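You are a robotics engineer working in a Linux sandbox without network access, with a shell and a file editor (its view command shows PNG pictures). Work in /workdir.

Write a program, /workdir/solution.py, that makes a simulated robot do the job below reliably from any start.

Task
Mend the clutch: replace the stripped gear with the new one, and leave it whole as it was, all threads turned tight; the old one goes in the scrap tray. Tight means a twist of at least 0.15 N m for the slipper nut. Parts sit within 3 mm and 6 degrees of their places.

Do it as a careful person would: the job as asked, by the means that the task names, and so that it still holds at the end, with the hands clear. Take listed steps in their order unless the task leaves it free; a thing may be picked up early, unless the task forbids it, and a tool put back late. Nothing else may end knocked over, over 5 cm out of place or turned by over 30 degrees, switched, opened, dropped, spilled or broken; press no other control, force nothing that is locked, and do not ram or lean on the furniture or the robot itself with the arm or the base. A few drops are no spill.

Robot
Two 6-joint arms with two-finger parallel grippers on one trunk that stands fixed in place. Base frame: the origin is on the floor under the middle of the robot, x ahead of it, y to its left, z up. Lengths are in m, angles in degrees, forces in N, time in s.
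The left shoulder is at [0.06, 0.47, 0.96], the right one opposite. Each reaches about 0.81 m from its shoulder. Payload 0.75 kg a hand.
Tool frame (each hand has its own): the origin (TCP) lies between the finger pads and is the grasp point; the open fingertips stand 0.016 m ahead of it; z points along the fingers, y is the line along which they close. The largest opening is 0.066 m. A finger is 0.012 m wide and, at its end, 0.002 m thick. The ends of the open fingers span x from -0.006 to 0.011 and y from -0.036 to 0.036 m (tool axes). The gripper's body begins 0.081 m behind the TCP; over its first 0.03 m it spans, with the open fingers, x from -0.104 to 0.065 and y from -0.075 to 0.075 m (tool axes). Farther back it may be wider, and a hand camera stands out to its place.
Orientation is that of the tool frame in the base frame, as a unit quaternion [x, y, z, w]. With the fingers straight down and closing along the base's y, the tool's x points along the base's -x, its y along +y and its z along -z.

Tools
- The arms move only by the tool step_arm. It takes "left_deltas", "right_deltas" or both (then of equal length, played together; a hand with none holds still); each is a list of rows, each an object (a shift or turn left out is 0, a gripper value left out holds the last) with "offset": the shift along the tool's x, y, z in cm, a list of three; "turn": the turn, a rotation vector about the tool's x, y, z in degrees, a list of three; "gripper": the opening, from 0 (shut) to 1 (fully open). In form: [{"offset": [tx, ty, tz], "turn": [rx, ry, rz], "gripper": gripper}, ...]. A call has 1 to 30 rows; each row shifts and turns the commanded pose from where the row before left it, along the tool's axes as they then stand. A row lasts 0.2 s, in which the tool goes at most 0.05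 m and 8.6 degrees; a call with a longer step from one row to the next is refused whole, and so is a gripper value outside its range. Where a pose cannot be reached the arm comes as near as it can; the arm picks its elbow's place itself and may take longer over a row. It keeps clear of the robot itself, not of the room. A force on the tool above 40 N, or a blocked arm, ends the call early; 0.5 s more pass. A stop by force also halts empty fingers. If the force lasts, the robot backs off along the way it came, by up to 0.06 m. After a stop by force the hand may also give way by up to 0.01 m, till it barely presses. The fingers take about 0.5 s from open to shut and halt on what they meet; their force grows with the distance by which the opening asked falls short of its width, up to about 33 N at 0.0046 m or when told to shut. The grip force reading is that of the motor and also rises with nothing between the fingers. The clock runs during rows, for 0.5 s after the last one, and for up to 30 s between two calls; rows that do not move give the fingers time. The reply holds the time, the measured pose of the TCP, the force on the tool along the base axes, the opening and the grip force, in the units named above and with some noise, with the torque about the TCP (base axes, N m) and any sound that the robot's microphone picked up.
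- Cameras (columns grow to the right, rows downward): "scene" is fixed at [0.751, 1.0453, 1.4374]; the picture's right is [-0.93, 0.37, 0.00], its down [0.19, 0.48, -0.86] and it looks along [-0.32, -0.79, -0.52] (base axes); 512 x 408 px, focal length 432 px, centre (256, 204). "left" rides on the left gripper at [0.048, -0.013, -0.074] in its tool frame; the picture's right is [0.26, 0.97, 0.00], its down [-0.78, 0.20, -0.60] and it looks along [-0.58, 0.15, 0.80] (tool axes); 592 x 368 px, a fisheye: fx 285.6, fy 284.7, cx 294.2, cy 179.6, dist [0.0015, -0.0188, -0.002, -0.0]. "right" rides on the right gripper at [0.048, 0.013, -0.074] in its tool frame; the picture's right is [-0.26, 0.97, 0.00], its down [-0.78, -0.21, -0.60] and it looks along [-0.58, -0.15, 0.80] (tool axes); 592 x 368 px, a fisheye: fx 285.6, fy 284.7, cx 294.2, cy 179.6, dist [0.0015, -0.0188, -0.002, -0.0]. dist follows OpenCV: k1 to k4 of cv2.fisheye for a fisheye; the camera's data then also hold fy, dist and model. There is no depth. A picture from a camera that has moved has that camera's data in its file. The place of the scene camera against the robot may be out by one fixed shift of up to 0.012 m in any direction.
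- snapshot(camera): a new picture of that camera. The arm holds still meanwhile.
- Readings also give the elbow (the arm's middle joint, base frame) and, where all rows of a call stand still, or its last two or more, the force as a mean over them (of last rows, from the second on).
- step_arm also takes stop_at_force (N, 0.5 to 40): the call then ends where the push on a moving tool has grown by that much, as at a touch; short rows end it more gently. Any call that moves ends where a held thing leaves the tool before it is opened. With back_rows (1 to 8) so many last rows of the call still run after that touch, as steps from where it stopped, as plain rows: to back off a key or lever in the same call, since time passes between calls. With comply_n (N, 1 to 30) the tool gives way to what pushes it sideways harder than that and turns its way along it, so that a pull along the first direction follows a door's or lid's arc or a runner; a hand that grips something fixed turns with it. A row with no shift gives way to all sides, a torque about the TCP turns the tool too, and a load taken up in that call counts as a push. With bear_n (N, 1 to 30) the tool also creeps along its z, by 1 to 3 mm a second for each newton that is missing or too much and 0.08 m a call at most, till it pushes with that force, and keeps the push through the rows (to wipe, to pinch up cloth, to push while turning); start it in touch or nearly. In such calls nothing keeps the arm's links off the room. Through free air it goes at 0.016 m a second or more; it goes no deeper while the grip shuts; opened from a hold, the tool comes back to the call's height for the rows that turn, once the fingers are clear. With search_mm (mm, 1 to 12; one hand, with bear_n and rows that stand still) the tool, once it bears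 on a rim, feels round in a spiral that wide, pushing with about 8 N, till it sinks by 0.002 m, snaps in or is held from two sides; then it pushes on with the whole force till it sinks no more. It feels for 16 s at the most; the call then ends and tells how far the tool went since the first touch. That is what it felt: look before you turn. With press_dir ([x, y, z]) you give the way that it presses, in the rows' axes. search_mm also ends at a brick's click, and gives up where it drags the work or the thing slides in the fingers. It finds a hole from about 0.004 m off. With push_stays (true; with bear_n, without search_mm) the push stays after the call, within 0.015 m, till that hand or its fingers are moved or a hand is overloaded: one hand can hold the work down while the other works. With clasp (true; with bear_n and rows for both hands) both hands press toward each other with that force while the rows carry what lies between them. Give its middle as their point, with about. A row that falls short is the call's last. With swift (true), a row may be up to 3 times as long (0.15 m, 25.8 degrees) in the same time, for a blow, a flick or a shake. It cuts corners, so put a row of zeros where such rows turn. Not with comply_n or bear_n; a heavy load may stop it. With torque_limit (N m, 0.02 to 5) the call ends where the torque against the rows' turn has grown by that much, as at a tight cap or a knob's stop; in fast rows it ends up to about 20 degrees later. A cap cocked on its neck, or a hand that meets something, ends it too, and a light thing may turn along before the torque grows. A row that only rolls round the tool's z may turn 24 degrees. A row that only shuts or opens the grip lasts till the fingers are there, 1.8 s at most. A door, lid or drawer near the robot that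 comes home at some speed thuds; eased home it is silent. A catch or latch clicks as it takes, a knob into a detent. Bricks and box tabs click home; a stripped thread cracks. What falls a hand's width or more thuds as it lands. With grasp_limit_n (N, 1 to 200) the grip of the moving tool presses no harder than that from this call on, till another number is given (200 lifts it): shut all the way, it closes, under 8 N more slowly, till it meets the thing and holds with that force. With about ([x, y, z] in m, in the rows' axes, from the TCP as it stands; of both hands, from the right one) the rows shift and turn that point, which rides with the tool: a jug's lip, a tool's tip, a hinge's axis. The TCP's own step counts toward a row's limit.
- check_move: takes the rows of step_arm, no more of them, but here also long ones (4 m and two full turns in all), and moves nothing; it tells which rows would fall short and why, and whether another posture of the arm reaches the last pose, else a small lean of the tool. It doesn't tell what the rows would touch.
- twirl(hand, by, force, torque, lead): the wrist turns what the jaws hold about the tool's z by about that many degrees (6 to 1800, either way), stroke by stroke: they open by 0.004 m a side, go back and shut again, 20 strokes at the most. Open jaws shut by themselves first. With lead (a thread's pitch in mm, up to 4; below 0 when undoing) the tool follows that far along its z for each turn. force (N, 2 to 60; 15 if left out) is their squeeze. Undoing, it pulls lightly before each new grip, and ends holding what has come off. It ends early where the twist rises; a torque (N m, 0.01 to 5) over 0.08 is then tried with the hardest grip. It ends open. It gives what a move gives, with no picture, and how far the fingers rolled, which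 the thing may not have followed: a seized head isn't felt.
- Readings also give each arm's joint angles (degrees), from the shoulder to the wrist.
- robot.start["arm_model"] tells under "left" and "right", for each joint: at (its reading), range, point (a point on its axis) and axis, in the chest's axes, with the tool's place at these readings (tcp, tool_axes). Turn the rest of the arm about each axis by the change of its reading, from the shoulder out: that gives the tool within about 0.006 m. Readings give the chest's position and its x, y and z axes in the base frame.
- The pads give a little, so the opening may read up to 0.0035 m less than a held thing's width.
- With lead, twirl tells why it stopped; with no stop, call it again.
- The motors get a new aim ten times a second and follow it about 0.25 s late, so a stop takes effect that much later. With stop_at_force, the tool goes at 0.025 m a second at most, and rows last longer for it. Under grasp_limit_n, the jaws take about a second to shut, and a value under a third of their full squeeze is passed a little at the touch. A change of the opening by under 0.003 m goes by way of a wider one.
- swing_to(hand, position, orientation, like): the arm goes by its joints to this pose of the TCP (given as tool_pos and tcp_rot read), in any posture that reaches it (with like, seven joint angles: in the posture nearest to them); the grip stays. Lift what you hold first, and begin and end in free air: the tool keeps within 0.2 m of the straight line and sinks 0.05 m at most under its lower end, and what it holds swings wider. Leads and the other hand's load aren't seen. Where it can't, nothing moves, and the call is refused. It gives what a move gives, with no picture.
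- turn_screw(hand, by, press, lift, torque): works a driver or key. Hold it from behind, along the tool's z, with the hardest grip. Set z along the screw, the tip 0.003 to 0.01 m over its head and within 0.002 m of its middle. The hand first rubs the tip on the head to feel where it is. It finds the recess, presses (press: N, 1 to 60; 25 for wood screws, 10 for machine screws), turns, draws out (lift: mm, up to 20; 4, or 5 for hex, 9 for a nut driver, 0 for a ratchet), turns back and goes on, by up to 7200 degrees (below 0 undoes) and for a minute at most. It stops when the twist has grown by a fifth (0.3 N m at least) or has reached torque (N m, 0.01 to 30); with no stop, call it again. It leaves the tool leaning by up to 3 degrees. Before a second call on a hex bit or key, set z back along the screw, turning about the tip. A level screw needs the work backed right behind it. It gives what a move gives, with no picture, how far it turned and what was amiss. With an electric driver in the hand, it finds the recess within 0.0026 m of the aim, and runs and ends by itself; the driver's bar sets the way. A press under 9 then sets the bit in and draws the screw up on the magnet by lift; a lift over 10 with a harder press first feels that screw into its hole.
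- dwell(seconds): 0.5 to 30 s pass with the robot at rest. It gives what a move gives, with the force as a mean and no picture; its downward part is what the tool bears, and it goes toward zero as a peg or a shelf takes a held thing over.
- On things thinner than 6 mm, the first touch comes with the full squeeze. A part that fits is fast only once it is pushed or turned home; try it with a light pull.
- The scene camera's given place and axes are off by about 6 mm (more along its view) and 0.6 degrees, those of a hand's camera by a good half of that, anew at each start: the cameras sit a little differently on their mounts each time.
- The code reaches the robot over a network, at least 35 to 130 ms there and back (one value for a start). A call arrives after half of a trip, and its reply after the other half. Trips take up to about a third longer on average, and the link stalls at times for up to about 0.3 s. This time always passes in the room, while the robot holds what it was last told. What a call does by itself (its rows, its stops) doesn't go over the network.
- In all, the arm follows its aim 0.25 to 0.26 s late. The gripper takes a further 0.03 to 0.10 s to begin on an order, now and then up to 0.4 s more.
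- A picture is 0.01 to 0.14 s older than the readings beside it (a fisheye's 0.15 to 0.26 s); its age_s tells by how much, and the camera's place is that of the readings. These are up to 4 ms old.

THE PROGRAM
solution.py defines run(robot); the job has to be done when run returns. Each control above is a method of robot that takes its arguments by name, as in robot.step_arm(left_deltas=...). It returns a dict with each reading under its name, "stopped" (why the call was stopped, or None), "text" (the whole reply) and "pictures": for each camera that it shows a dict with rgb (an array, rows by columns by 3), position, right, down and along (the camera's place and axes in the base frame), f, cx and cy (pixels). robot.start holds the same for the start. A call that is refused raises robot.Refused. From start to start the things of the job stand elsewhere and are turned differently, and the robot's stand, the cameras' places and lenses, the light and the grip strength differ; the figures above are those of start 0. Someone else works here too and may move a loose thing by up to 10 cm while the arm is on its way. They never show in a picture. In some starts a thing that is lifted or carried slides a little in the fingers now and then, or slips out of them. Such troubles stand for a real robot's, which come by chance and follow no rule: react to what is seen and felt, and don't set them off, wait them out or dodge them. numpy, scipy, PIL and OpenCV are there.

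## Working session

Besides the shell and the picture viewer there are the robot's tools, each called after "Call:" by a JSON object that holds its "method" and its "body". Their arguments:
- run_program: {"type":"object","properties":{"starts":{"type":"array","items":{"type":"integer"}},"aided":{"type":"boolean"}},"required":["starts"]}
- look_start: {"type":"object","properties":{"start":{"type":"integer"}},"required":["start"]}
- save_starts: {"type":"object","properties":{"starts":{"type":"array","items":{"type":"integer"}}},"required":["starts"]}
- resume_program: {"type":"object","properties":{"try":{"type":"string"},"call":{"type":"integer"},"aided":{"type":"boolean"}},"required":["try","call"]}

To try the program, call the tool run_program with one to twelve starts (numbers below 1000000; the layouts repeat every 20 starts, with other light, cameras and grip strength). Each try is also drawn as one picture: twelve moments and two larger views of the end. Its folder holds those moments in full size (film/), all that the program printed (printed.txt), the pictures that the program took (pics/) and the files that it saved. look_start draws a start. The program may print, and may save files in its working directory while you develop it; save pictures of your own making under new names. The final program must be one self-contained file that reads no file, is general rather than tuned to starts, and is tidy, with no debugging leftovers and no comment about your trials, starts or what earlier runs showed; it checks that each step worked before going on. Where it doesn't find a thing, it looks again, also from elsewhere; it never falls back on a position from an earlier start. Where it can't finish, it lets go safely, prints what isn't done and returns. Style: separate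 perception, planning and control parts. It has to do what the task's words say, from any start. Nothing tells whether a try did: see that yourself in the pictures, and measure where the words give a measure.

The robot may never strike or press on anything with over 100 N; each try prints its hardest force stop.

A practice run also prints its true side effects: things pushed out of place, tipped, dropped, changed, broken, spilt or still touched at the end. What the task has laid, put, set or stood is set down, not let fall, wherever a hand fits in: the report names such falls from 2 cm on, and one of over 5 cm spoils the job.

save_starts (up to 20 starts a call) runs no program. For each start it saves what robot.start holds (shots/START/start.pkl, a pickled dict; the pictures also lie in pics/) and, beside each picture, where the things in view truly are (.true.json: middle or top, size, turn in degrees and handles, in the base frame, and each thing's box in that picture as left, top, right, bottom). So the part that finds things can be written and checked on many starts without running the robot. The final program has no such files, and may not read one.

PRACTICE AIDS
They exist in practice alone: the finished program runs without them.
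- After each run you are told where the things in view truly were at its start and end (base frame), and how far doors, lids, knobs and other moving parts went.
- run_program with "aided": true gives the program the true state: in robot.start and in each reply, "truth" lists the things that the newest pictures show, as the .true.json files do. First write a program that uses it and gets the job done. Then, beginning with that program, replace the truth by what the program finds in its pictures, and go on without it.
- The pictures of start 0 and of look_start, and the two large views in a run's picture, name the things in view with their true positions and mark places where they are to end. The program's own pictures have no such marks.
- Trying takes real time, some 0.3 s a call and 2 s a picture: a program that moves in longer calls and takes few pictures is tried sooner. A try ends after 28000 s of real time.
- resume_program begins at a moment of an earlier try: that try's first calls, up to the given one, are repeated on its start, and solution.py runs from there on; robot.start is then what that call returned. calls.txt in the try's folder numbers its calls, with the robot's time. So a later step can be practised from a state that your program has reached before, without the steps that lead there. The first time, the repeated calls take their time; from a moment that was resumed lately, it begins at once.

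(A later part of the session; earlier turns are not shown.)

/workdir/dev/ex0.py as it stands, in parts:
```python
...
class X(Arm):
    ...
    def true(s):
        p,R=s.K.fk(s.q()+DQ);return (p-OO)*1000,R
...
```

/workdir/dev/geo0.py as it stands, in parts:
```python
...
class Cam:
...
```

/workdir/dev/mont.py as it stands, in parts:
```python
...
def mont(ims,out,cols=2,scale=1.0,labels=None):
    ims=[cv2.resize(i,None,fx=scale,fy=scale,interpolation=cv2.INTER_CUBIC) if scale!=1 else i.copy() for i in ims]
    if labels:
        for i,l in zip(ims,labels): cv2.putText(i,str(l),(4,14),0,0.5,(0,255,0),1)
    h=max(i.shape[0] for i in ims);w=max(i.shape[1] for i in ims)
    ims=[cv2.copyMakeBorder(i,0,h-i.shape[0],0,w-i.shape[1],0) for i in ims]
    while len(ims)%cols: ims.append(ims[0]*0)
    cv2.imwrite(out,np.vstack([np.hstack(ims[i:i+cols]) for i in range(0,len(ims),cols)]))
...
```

View /tmp/m.png

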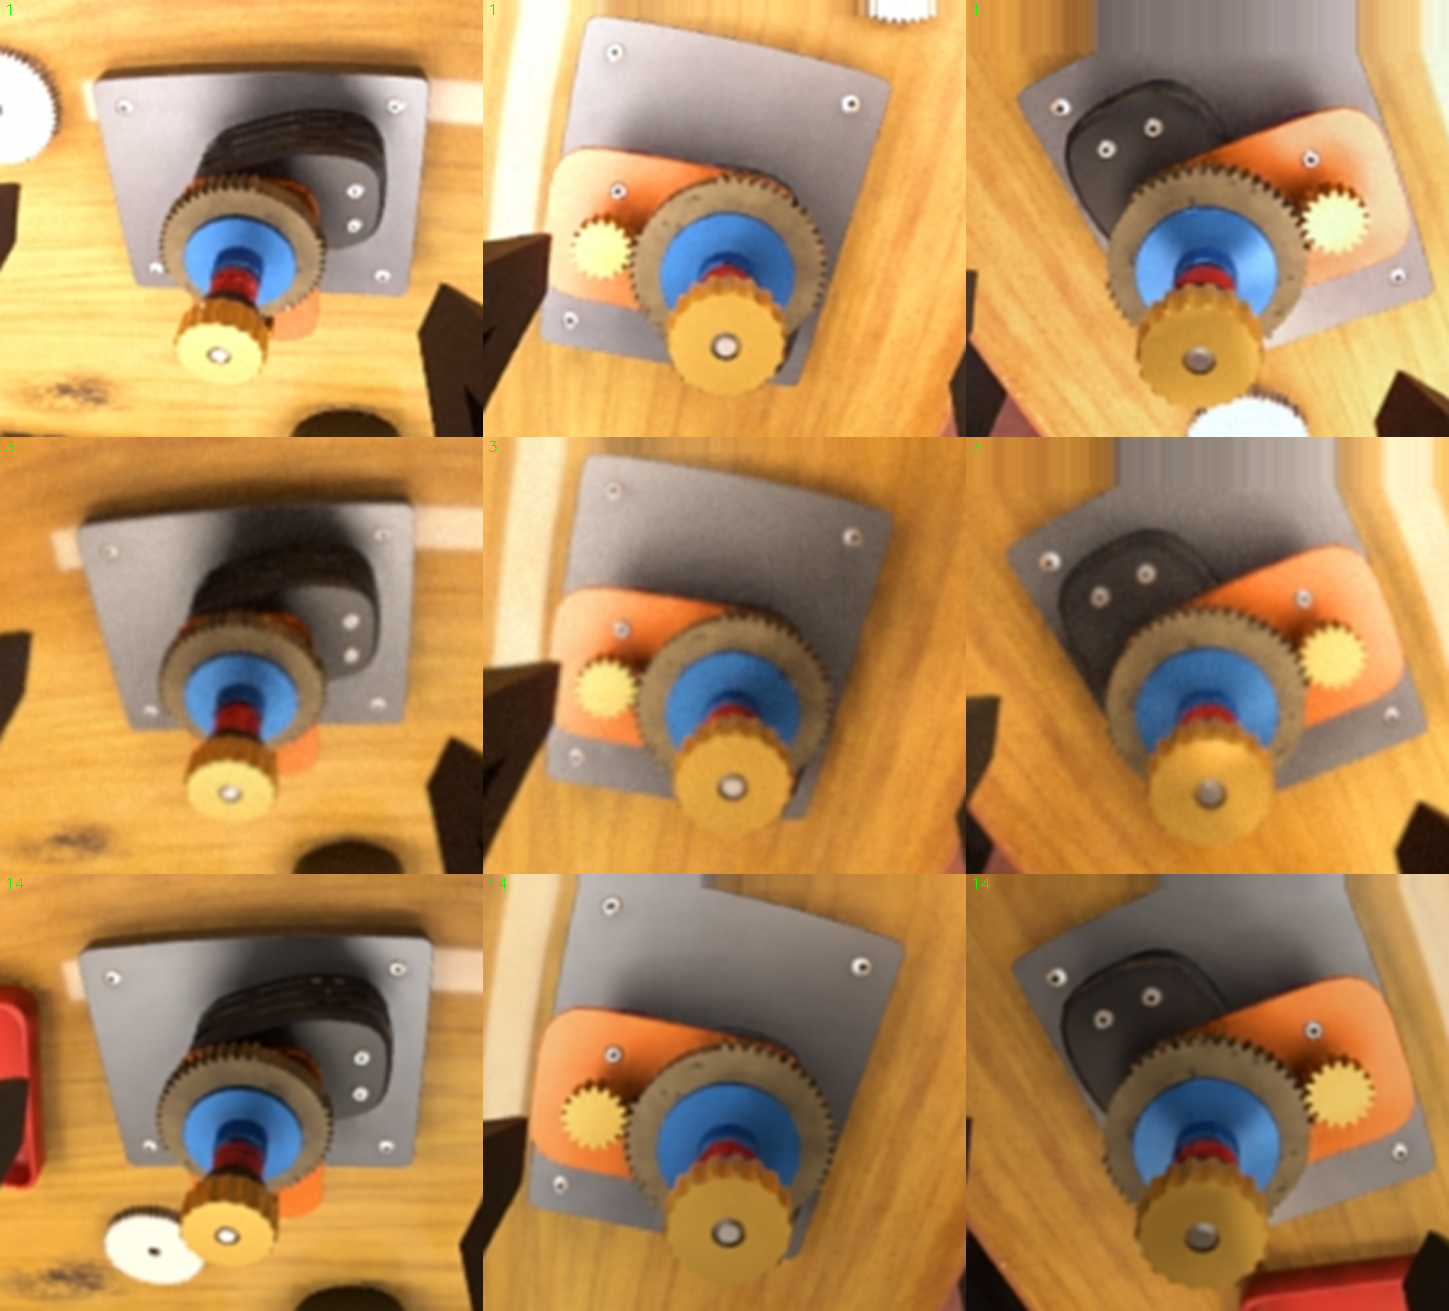

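```bash
cd /workdir && cat > /tmp/a.py <<'E'
import sys;sys.path.insert(0,'dev')
from geo0 import *;from mont import mont
ims=[];lab=[]
for r in ('008','009'):
  L=pickle.load(open(f'runs/{r}_start0/log.pkl','rb'))
  print([(i,l[0],l[3]['left_opening']) for i,l in enumerate(L)])
  for l in L:
    if any(k in l[0] for k in ('carried','parked','hover','bare')):
        c=Cam(l[2]['pictures']['left'])
        ims.append(c.rgb[20:230,200:420,::-1].copy());lab.append(l[0])
mont(ims,'/tmp/m.png',5,1.6,lab)
E
python /tmp/a.py
```

```text
[(0, 'start', 0.0398), (1, 'nut above', 0.0408), (2, 'nut gripped', 0.0247), (3, 'nut lifted', 0.0247), (4, 'nut carried', 0.0247), (5, 'nut down', 0.0244), (6, 'nut parked', 0.0406), (7, 'ret above', 0.0333), (8, 'ret gripped', 0.0166), (9, 'ret lifted', 0.0166), (10, 'ret carried', 0.0166), (11, 'ret down', 0.0166), (12, 'scene', 0.0166), (13, 'ret parked', 0.0328), (14, 'spring above', 0.0296), (15, 'spring gripped', 0.0138), (16, 'spring lifted', 0.0138), (17, 'spring carried', 0.0138), (18, 'spring down', 0.0138), (19, 'spring parked', 0.0299), (20, 'plate above', 0.051), (21, 'plate gripped', 0.0341), (22, 'plate lifted', 0.0341), (23, 'plate carried', 0.0341), (24, 'plate down', 0.0341), (25, 'plate parked', 0.0512), (26, 'gear above', 0.066), (27, 'gear gripped', 0.058), (28, 'gear lifted', 0.0057), (29, 'gear carried', 0.0), (30, 'gear down', 0.0), (31, 'gear parked', 0.066), (32, 'bare', 0.066), (33, 'bare', 0.066), (34, 'bare', 0.066)]
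[(0, 'start', 0.066), (1, 'gear above', 0.066), (2, 'gear gripped', 0.053), (3, 'gear lifted', 0.053), (4, 'gear carried', 0.053), (5, 'gear down', 0.053), (6, 'gear parked', 0.066), (7, 'bare', 0.066), (8, 'bare', 0.066), (9, 'bare', 0.066), (10, 'd gear hover', 0.0528), (11, 'd gear in', 0.0528), (12, 'd gear seated', 0.0528), (13, 'd gear left', 0.066), (14, 'plate hover', 0.0338), (15, 'plate in', 0.0338), (16, 'plate seated', 0.0338), (17, 'plate left', 0.0507), (18, 'r spring hover', 0.0135), (19, 'r spring in', 0.0135), (20, 'r spring seated', 0.0135), (21, 'r spring left', 0.0296), (22, 'ret hover', 0.0164), (23, 'ret in', 0.0164), (24, 'ret seated', 0.0164), (25, 'ret left', 0.0333), (26, 'nut hover', 0.0242), (27, 'nut in', 0.0242), (28, 'nut seated', 0.0242), (29, 'nut left', 0.0411)]
```

View /tmp/m.png

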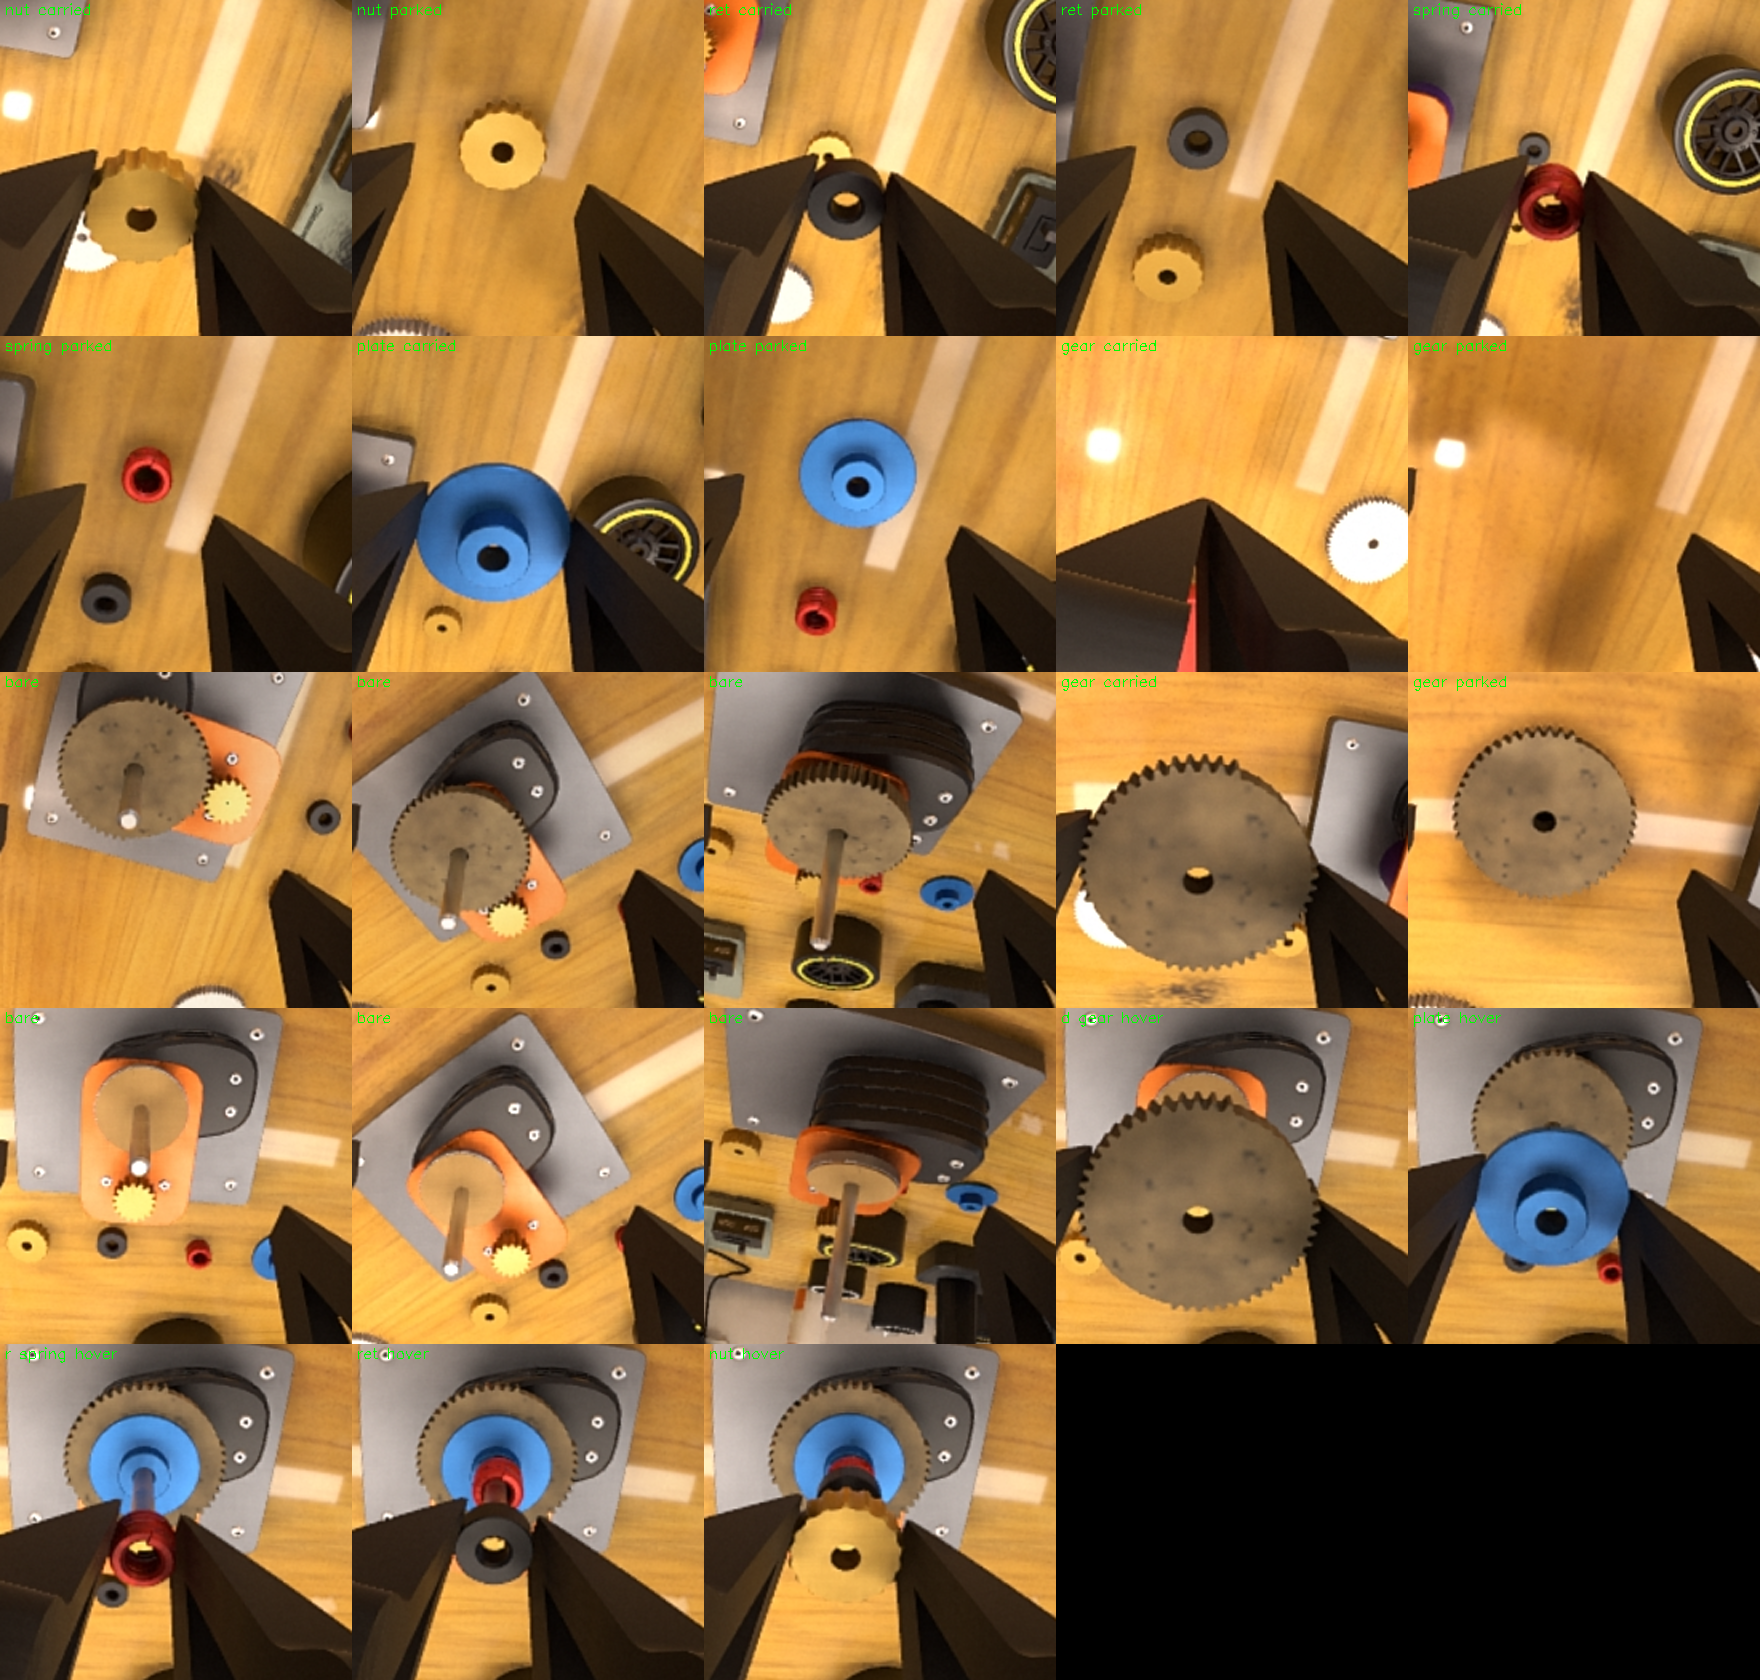

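```bash
cd /workdir && cat > /tmp/a.py <<'E'
import sys;sys.path.insert(0,'dev')
from geo0 import *;from mont import mont
import json
for s in range(20):
    T={}
    for c in ('scene','left','right'):
        for t in json.load(open(f'shots/{s}/pics/000_{c}.true.json'))['things']: T[t['name']]=t
    if s==0: print(T['clutch leaflet'])
    st=pickle.load(open(f'shots/{s}/start.pkl','rb'))
    P=[np.array(T[n].get('middle',T[n].get('top'))[:2]) if n in T else np.zeros(2) for n in ('gearbox','new gear','scrap tray')]
    print(s,*['%.2f %.2f (L%.2f R%.2f) |'%(*p,np.hypot(*(p-[.06,.47])),np.hypot(*(p-[.06,-.47]))) for p in P],np.round(st['left_tool_pos'],2),np.round(st['right_tool_pos'],2))
L=pickle.load(open(f'runs/008_start0/log.pkl','rb'))
ims=[]
for i in (31,19):
    im=L[i][2]['pictures']['left']['rgb'][70:290,130:470,::-1]
    ims.append((255*(im/255.)**0.5).astype(np.uint8))
st=pickle.load(open(f'shots/0/start.pkl','rb'));ims.append((255*(st['pictures']['right']['rgb'][:,::-1][70:290,130:470,::-1]/255.)**0.5).astype(np.uint8))
mont(ims,'/tmp/m.png',2,2.5)
E
python /tmp/a.py
```

```text
{'name': 'clutch leaflet', 'centre': [0.335, 0.569, 0.983], 'size': [0.42, 0.193, 0.265], 'yaw': -92.0, 'tilt': 0, 'foot_top_z': [0.85, 1.115]}Traceback (most recent call last):
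  File "/tmp/a.py", line 10, in <module>
    P=[np.array(T[n].get('middle',T[n].get('top'))[:2]) if n in T else np.zeros(2) for n in ('gearbox','new gear','scrap tray')]
                ~~~~~~~~~~~~~~~~~~~~~~~~~~~~~~~~~~^^^^
TypeError: 'NoneType' object is not subscriptable
```

View /tmp/m.png

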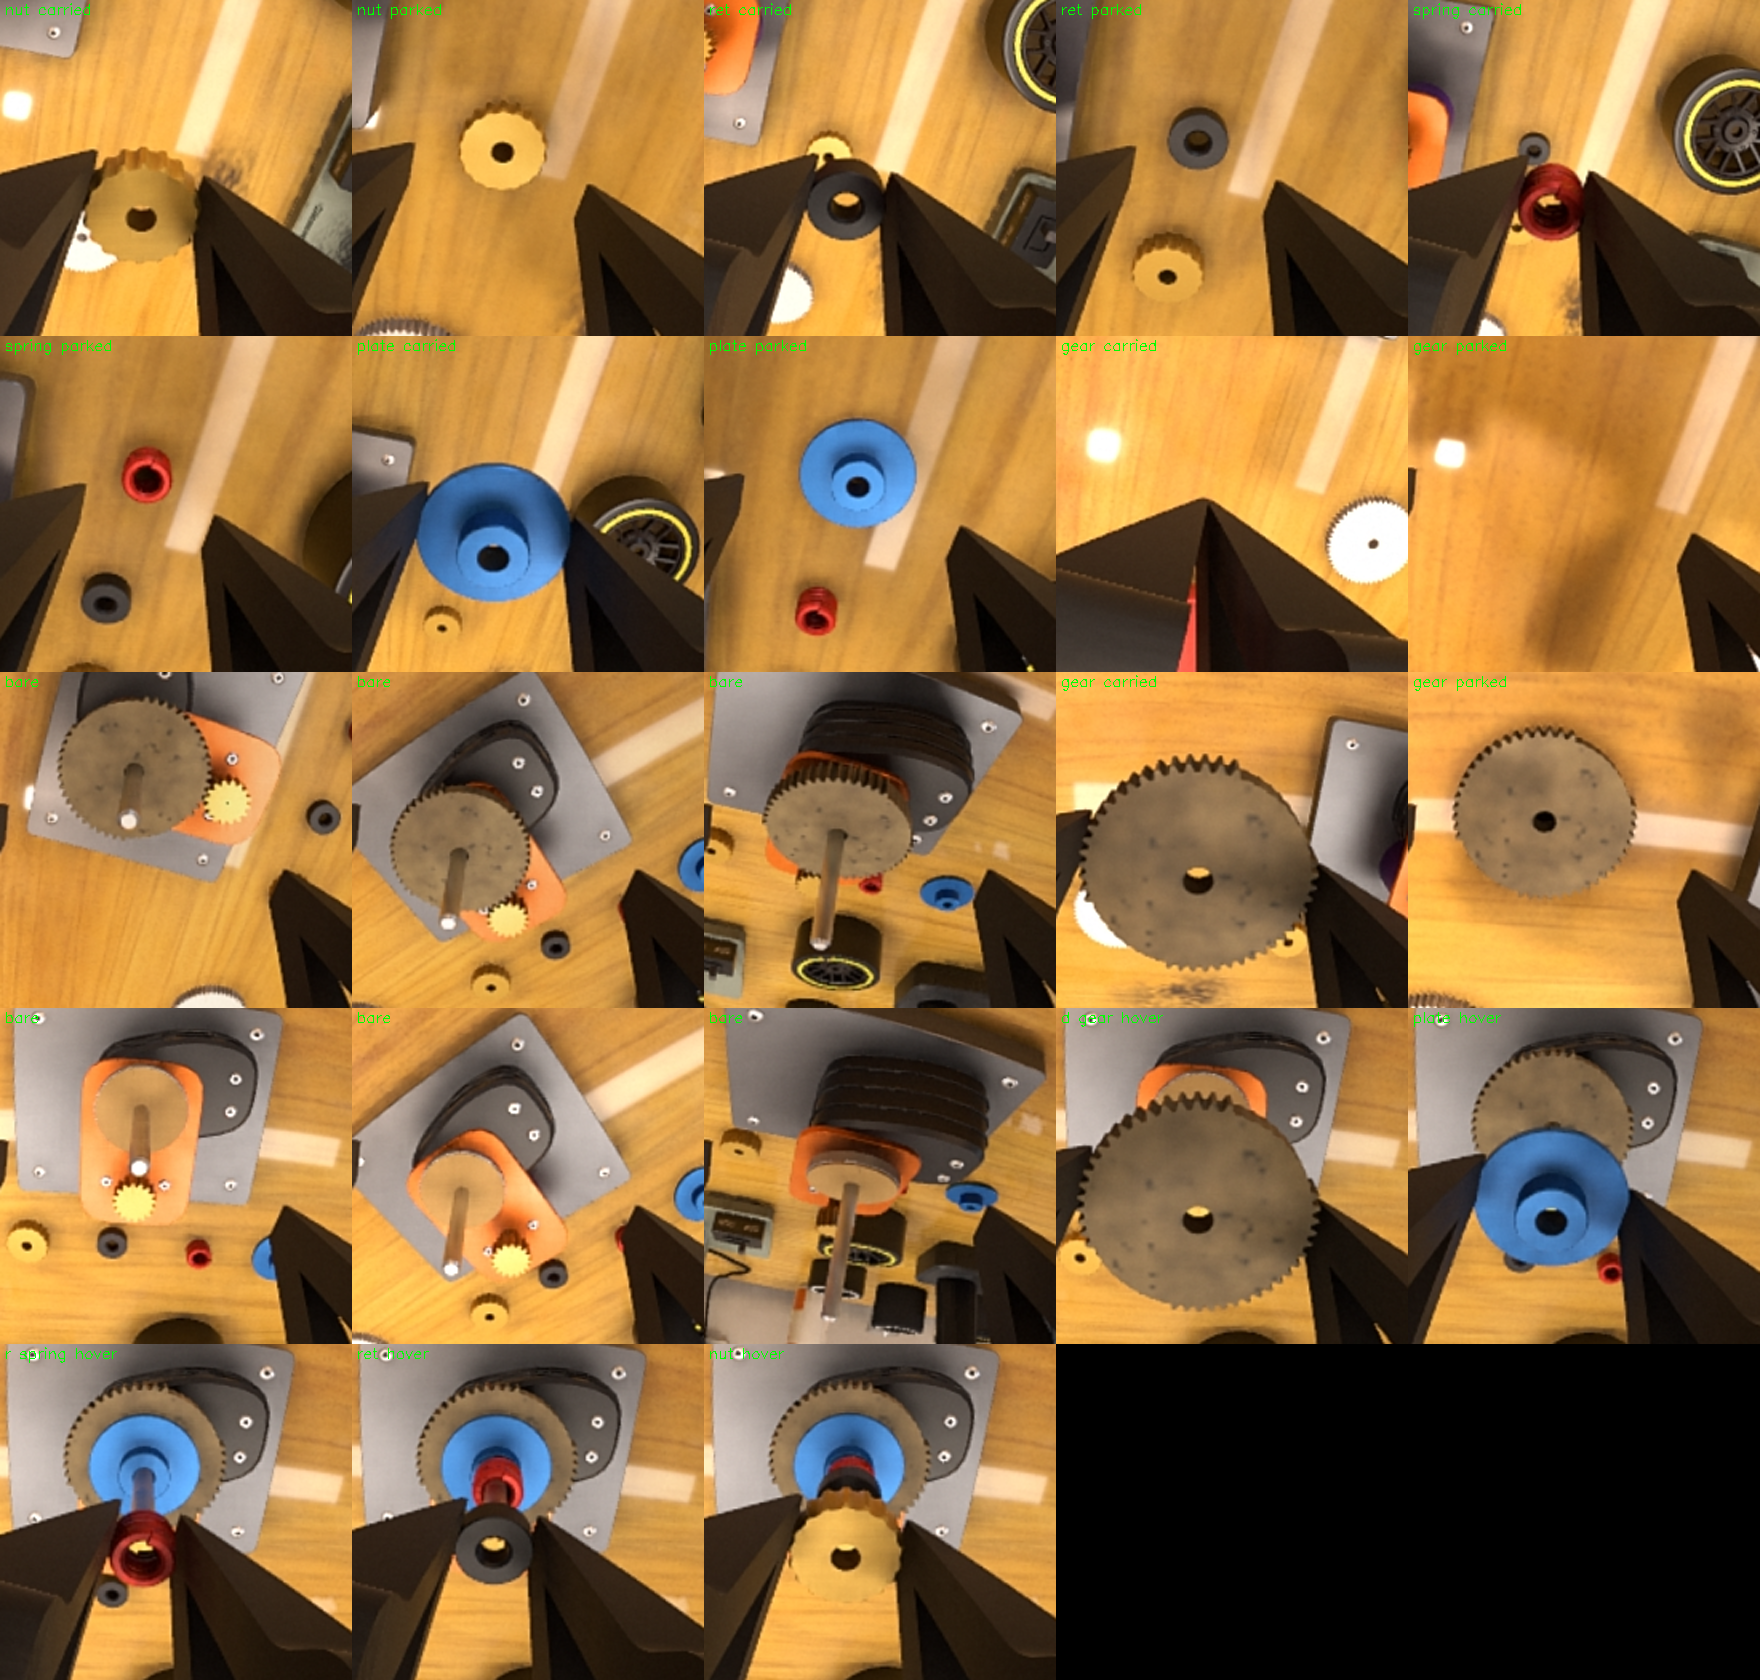

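```bash
cd /workdir && sed -i "s/T\[n\].get('middle',T\[n\].get('top'))/[v for k,v in T[n].items() if k!='name'][0]/; s/if s==0: print(T\['clutch leaflet'\])/if s==0: print(T['scrap tray'])/" /tmp/a.py && python /tmp/a.py
```

```text
{'name': 'scrap tray', 'top': [0.288, -0.122, 0.854], 'size': [0.092, 0.092], 'yaw': -76.0}
0 0.33 0.16 (L0.41 R0.68) | 0.41 -0.01 (L0.59 R0.58) | 0.29 -0.12 (L0.63 R0.42) | [0.36 0.3  1.09] [ 0.3  -0.47  1.16]
1 0.43 0.16 (L0.48 R0.73) | 0.39 0.05 (L0.53 R0.62) | 0.46 -0.09 (L0.69 R0.56) | [0.31 0.28 1.17] [ 0.3  -0.47  1.16]
2 0.33 0.16 (L0.41 R0.68) | 0.29 0.01 (L0.52 R0.53) | 0.29 -0.11 (L0.63 R0.43) | [0.37 0.37 1.11] [ 0.28 -0.04  1.09]
3 0.38 0.11 (L0.48 R0.66) | 0.45 -0.08 (L0.68 R0.55) | 0.32 -0.15 (L0.67 R0.41) | [0.3  0.2  1.12] [ 0.28 -0.08  1.09]
4 0.38 0.21 (L0.41 R0.75) | 0.47 0.02 (L0.61 R0.64) | 0.34 -0.05 (L0.59 R0.50) | [0.28 0.31 1.17] [ 0.3  -0.47  1.16]
5 0.33 0.16 (L0.41 R0.68) | 0.39 0.04 (L0.54 R0.61) | 0.29 -0.14 (L0.65 R0.40) | [0.33 0.26 1.09] [ 0.28 -0.05  1.09]
6 0.33 0.16 (L0.41 R0.68) | 0.33 0.02 (L0.53 R0.56) | 0.41 -0.10 (L0.67 R0.51) | [0.32 0.27 1.09] [ 0.29 -0.03  1.09]
7 0.43 0.21 (L0.45 R0.77) | 0.54 0.13 (L0.59 R0.77) | 0.49 -0.01 (L0.65 R0.64) | [0.32 0.27 1.09] [ 0.3  -0.47  1.16]
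8 0.33 0.11 (L0.45 R0.64) | 0.44 0.01 (L0.59 R0.61) | 0.41 -0.17 (L0.73 R0.46) | [0.33 0.26 1.09] [ 0.28 -0.05  1.09]
9 0.33 0.06 (L0.49 R0.59) | 0.45 -0.03 (L0.63 R0.58) | 0.30 -0.20 (L0.71 R0.36) | [0.32 0.16 1.09] [ 0.28 -0.08  1.09]
10 0.38 0.11 (L0.48 R0.66) | 0.49 -0.09 (L0.71 R0.58) | 0.38 -0.13 (L0.68 R0.46) | [0.29 0.2  1.12] [ 0.27 -0.09  1.09]
11 0.38 0.11 (L0.48 R0.66) | 0.34 -0.05 (L0.59 R0.51) | 0.38 -0.18 (L0.72 R0.43) | [0.3  0.18 1.09] [ 0.28 -0.04  1.09]
12 0.38 0.16 (L0.44 R0.71) | 0.47 0.05 (L0.59 R0.66) | 0.35 -0.03 (L0.58 R0.53) | [0.34 0.3  1.09] [ 0.3  -0.47  1.16]
13 0.38 0.16 (L0.44 R0.71) | 0.48 -0.05 (L0.67 R0.60) | 0.37 -0.05 (L0.60 R0.52) | [0.34 0.24 1.09] [ 0.3  -0.47  1.16]
14 0.38 0.26 (L0.38 R0.80) | 0.49 0.20 (L0.51 R0.80) | 0.38 0.12 (L0.48 R0.67) | [0.27 0.38 1.18] [ 0.3  -0.47  1.16]
15 0.33 0.11 (L0.45 R0.64) | 0.39 0.00 (L0.57 R0.57) | 0.40 -0.11 (L0.67 R0.49) | [0.33 0.26 1.09] [ 0.28 -0.05  1.09]
16 0.33 0.16 (L0.41 R0.68) | 0.39 -0.03 (L0.60 R0.55) | 0.28 -0.06 (L0.57 R0.47) | [0.34 0.25 1.09] [ 0.3  -0.47  1.16]
17 0.38 0.11 (L0.48 R0.66) | 0.35 -0.03 (L0.58 R0.52) | 0.37 -0.20 (L0.74 R0.41) | [0.34 0.24 1.09] [ 0.27 -0.1   1.12]
18 0.38 0.06 (L0.52 R0.62) | 0.31 -0.12 (L0.64 R0.43) | 0.42 -0.17 (L0.74 R0.47) | [0.27 0.1  1.09] [ 0.28 -0.08  1.09]
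19 0.43 0.16 (L0.48 R0.73) | 0.47 0.04 (L0.60 R0.65) | 0.47 -0.10 (L0.71 R0.55) | [0.31 0.29 1.14] [ 0.28 -0.06  1.09]
```

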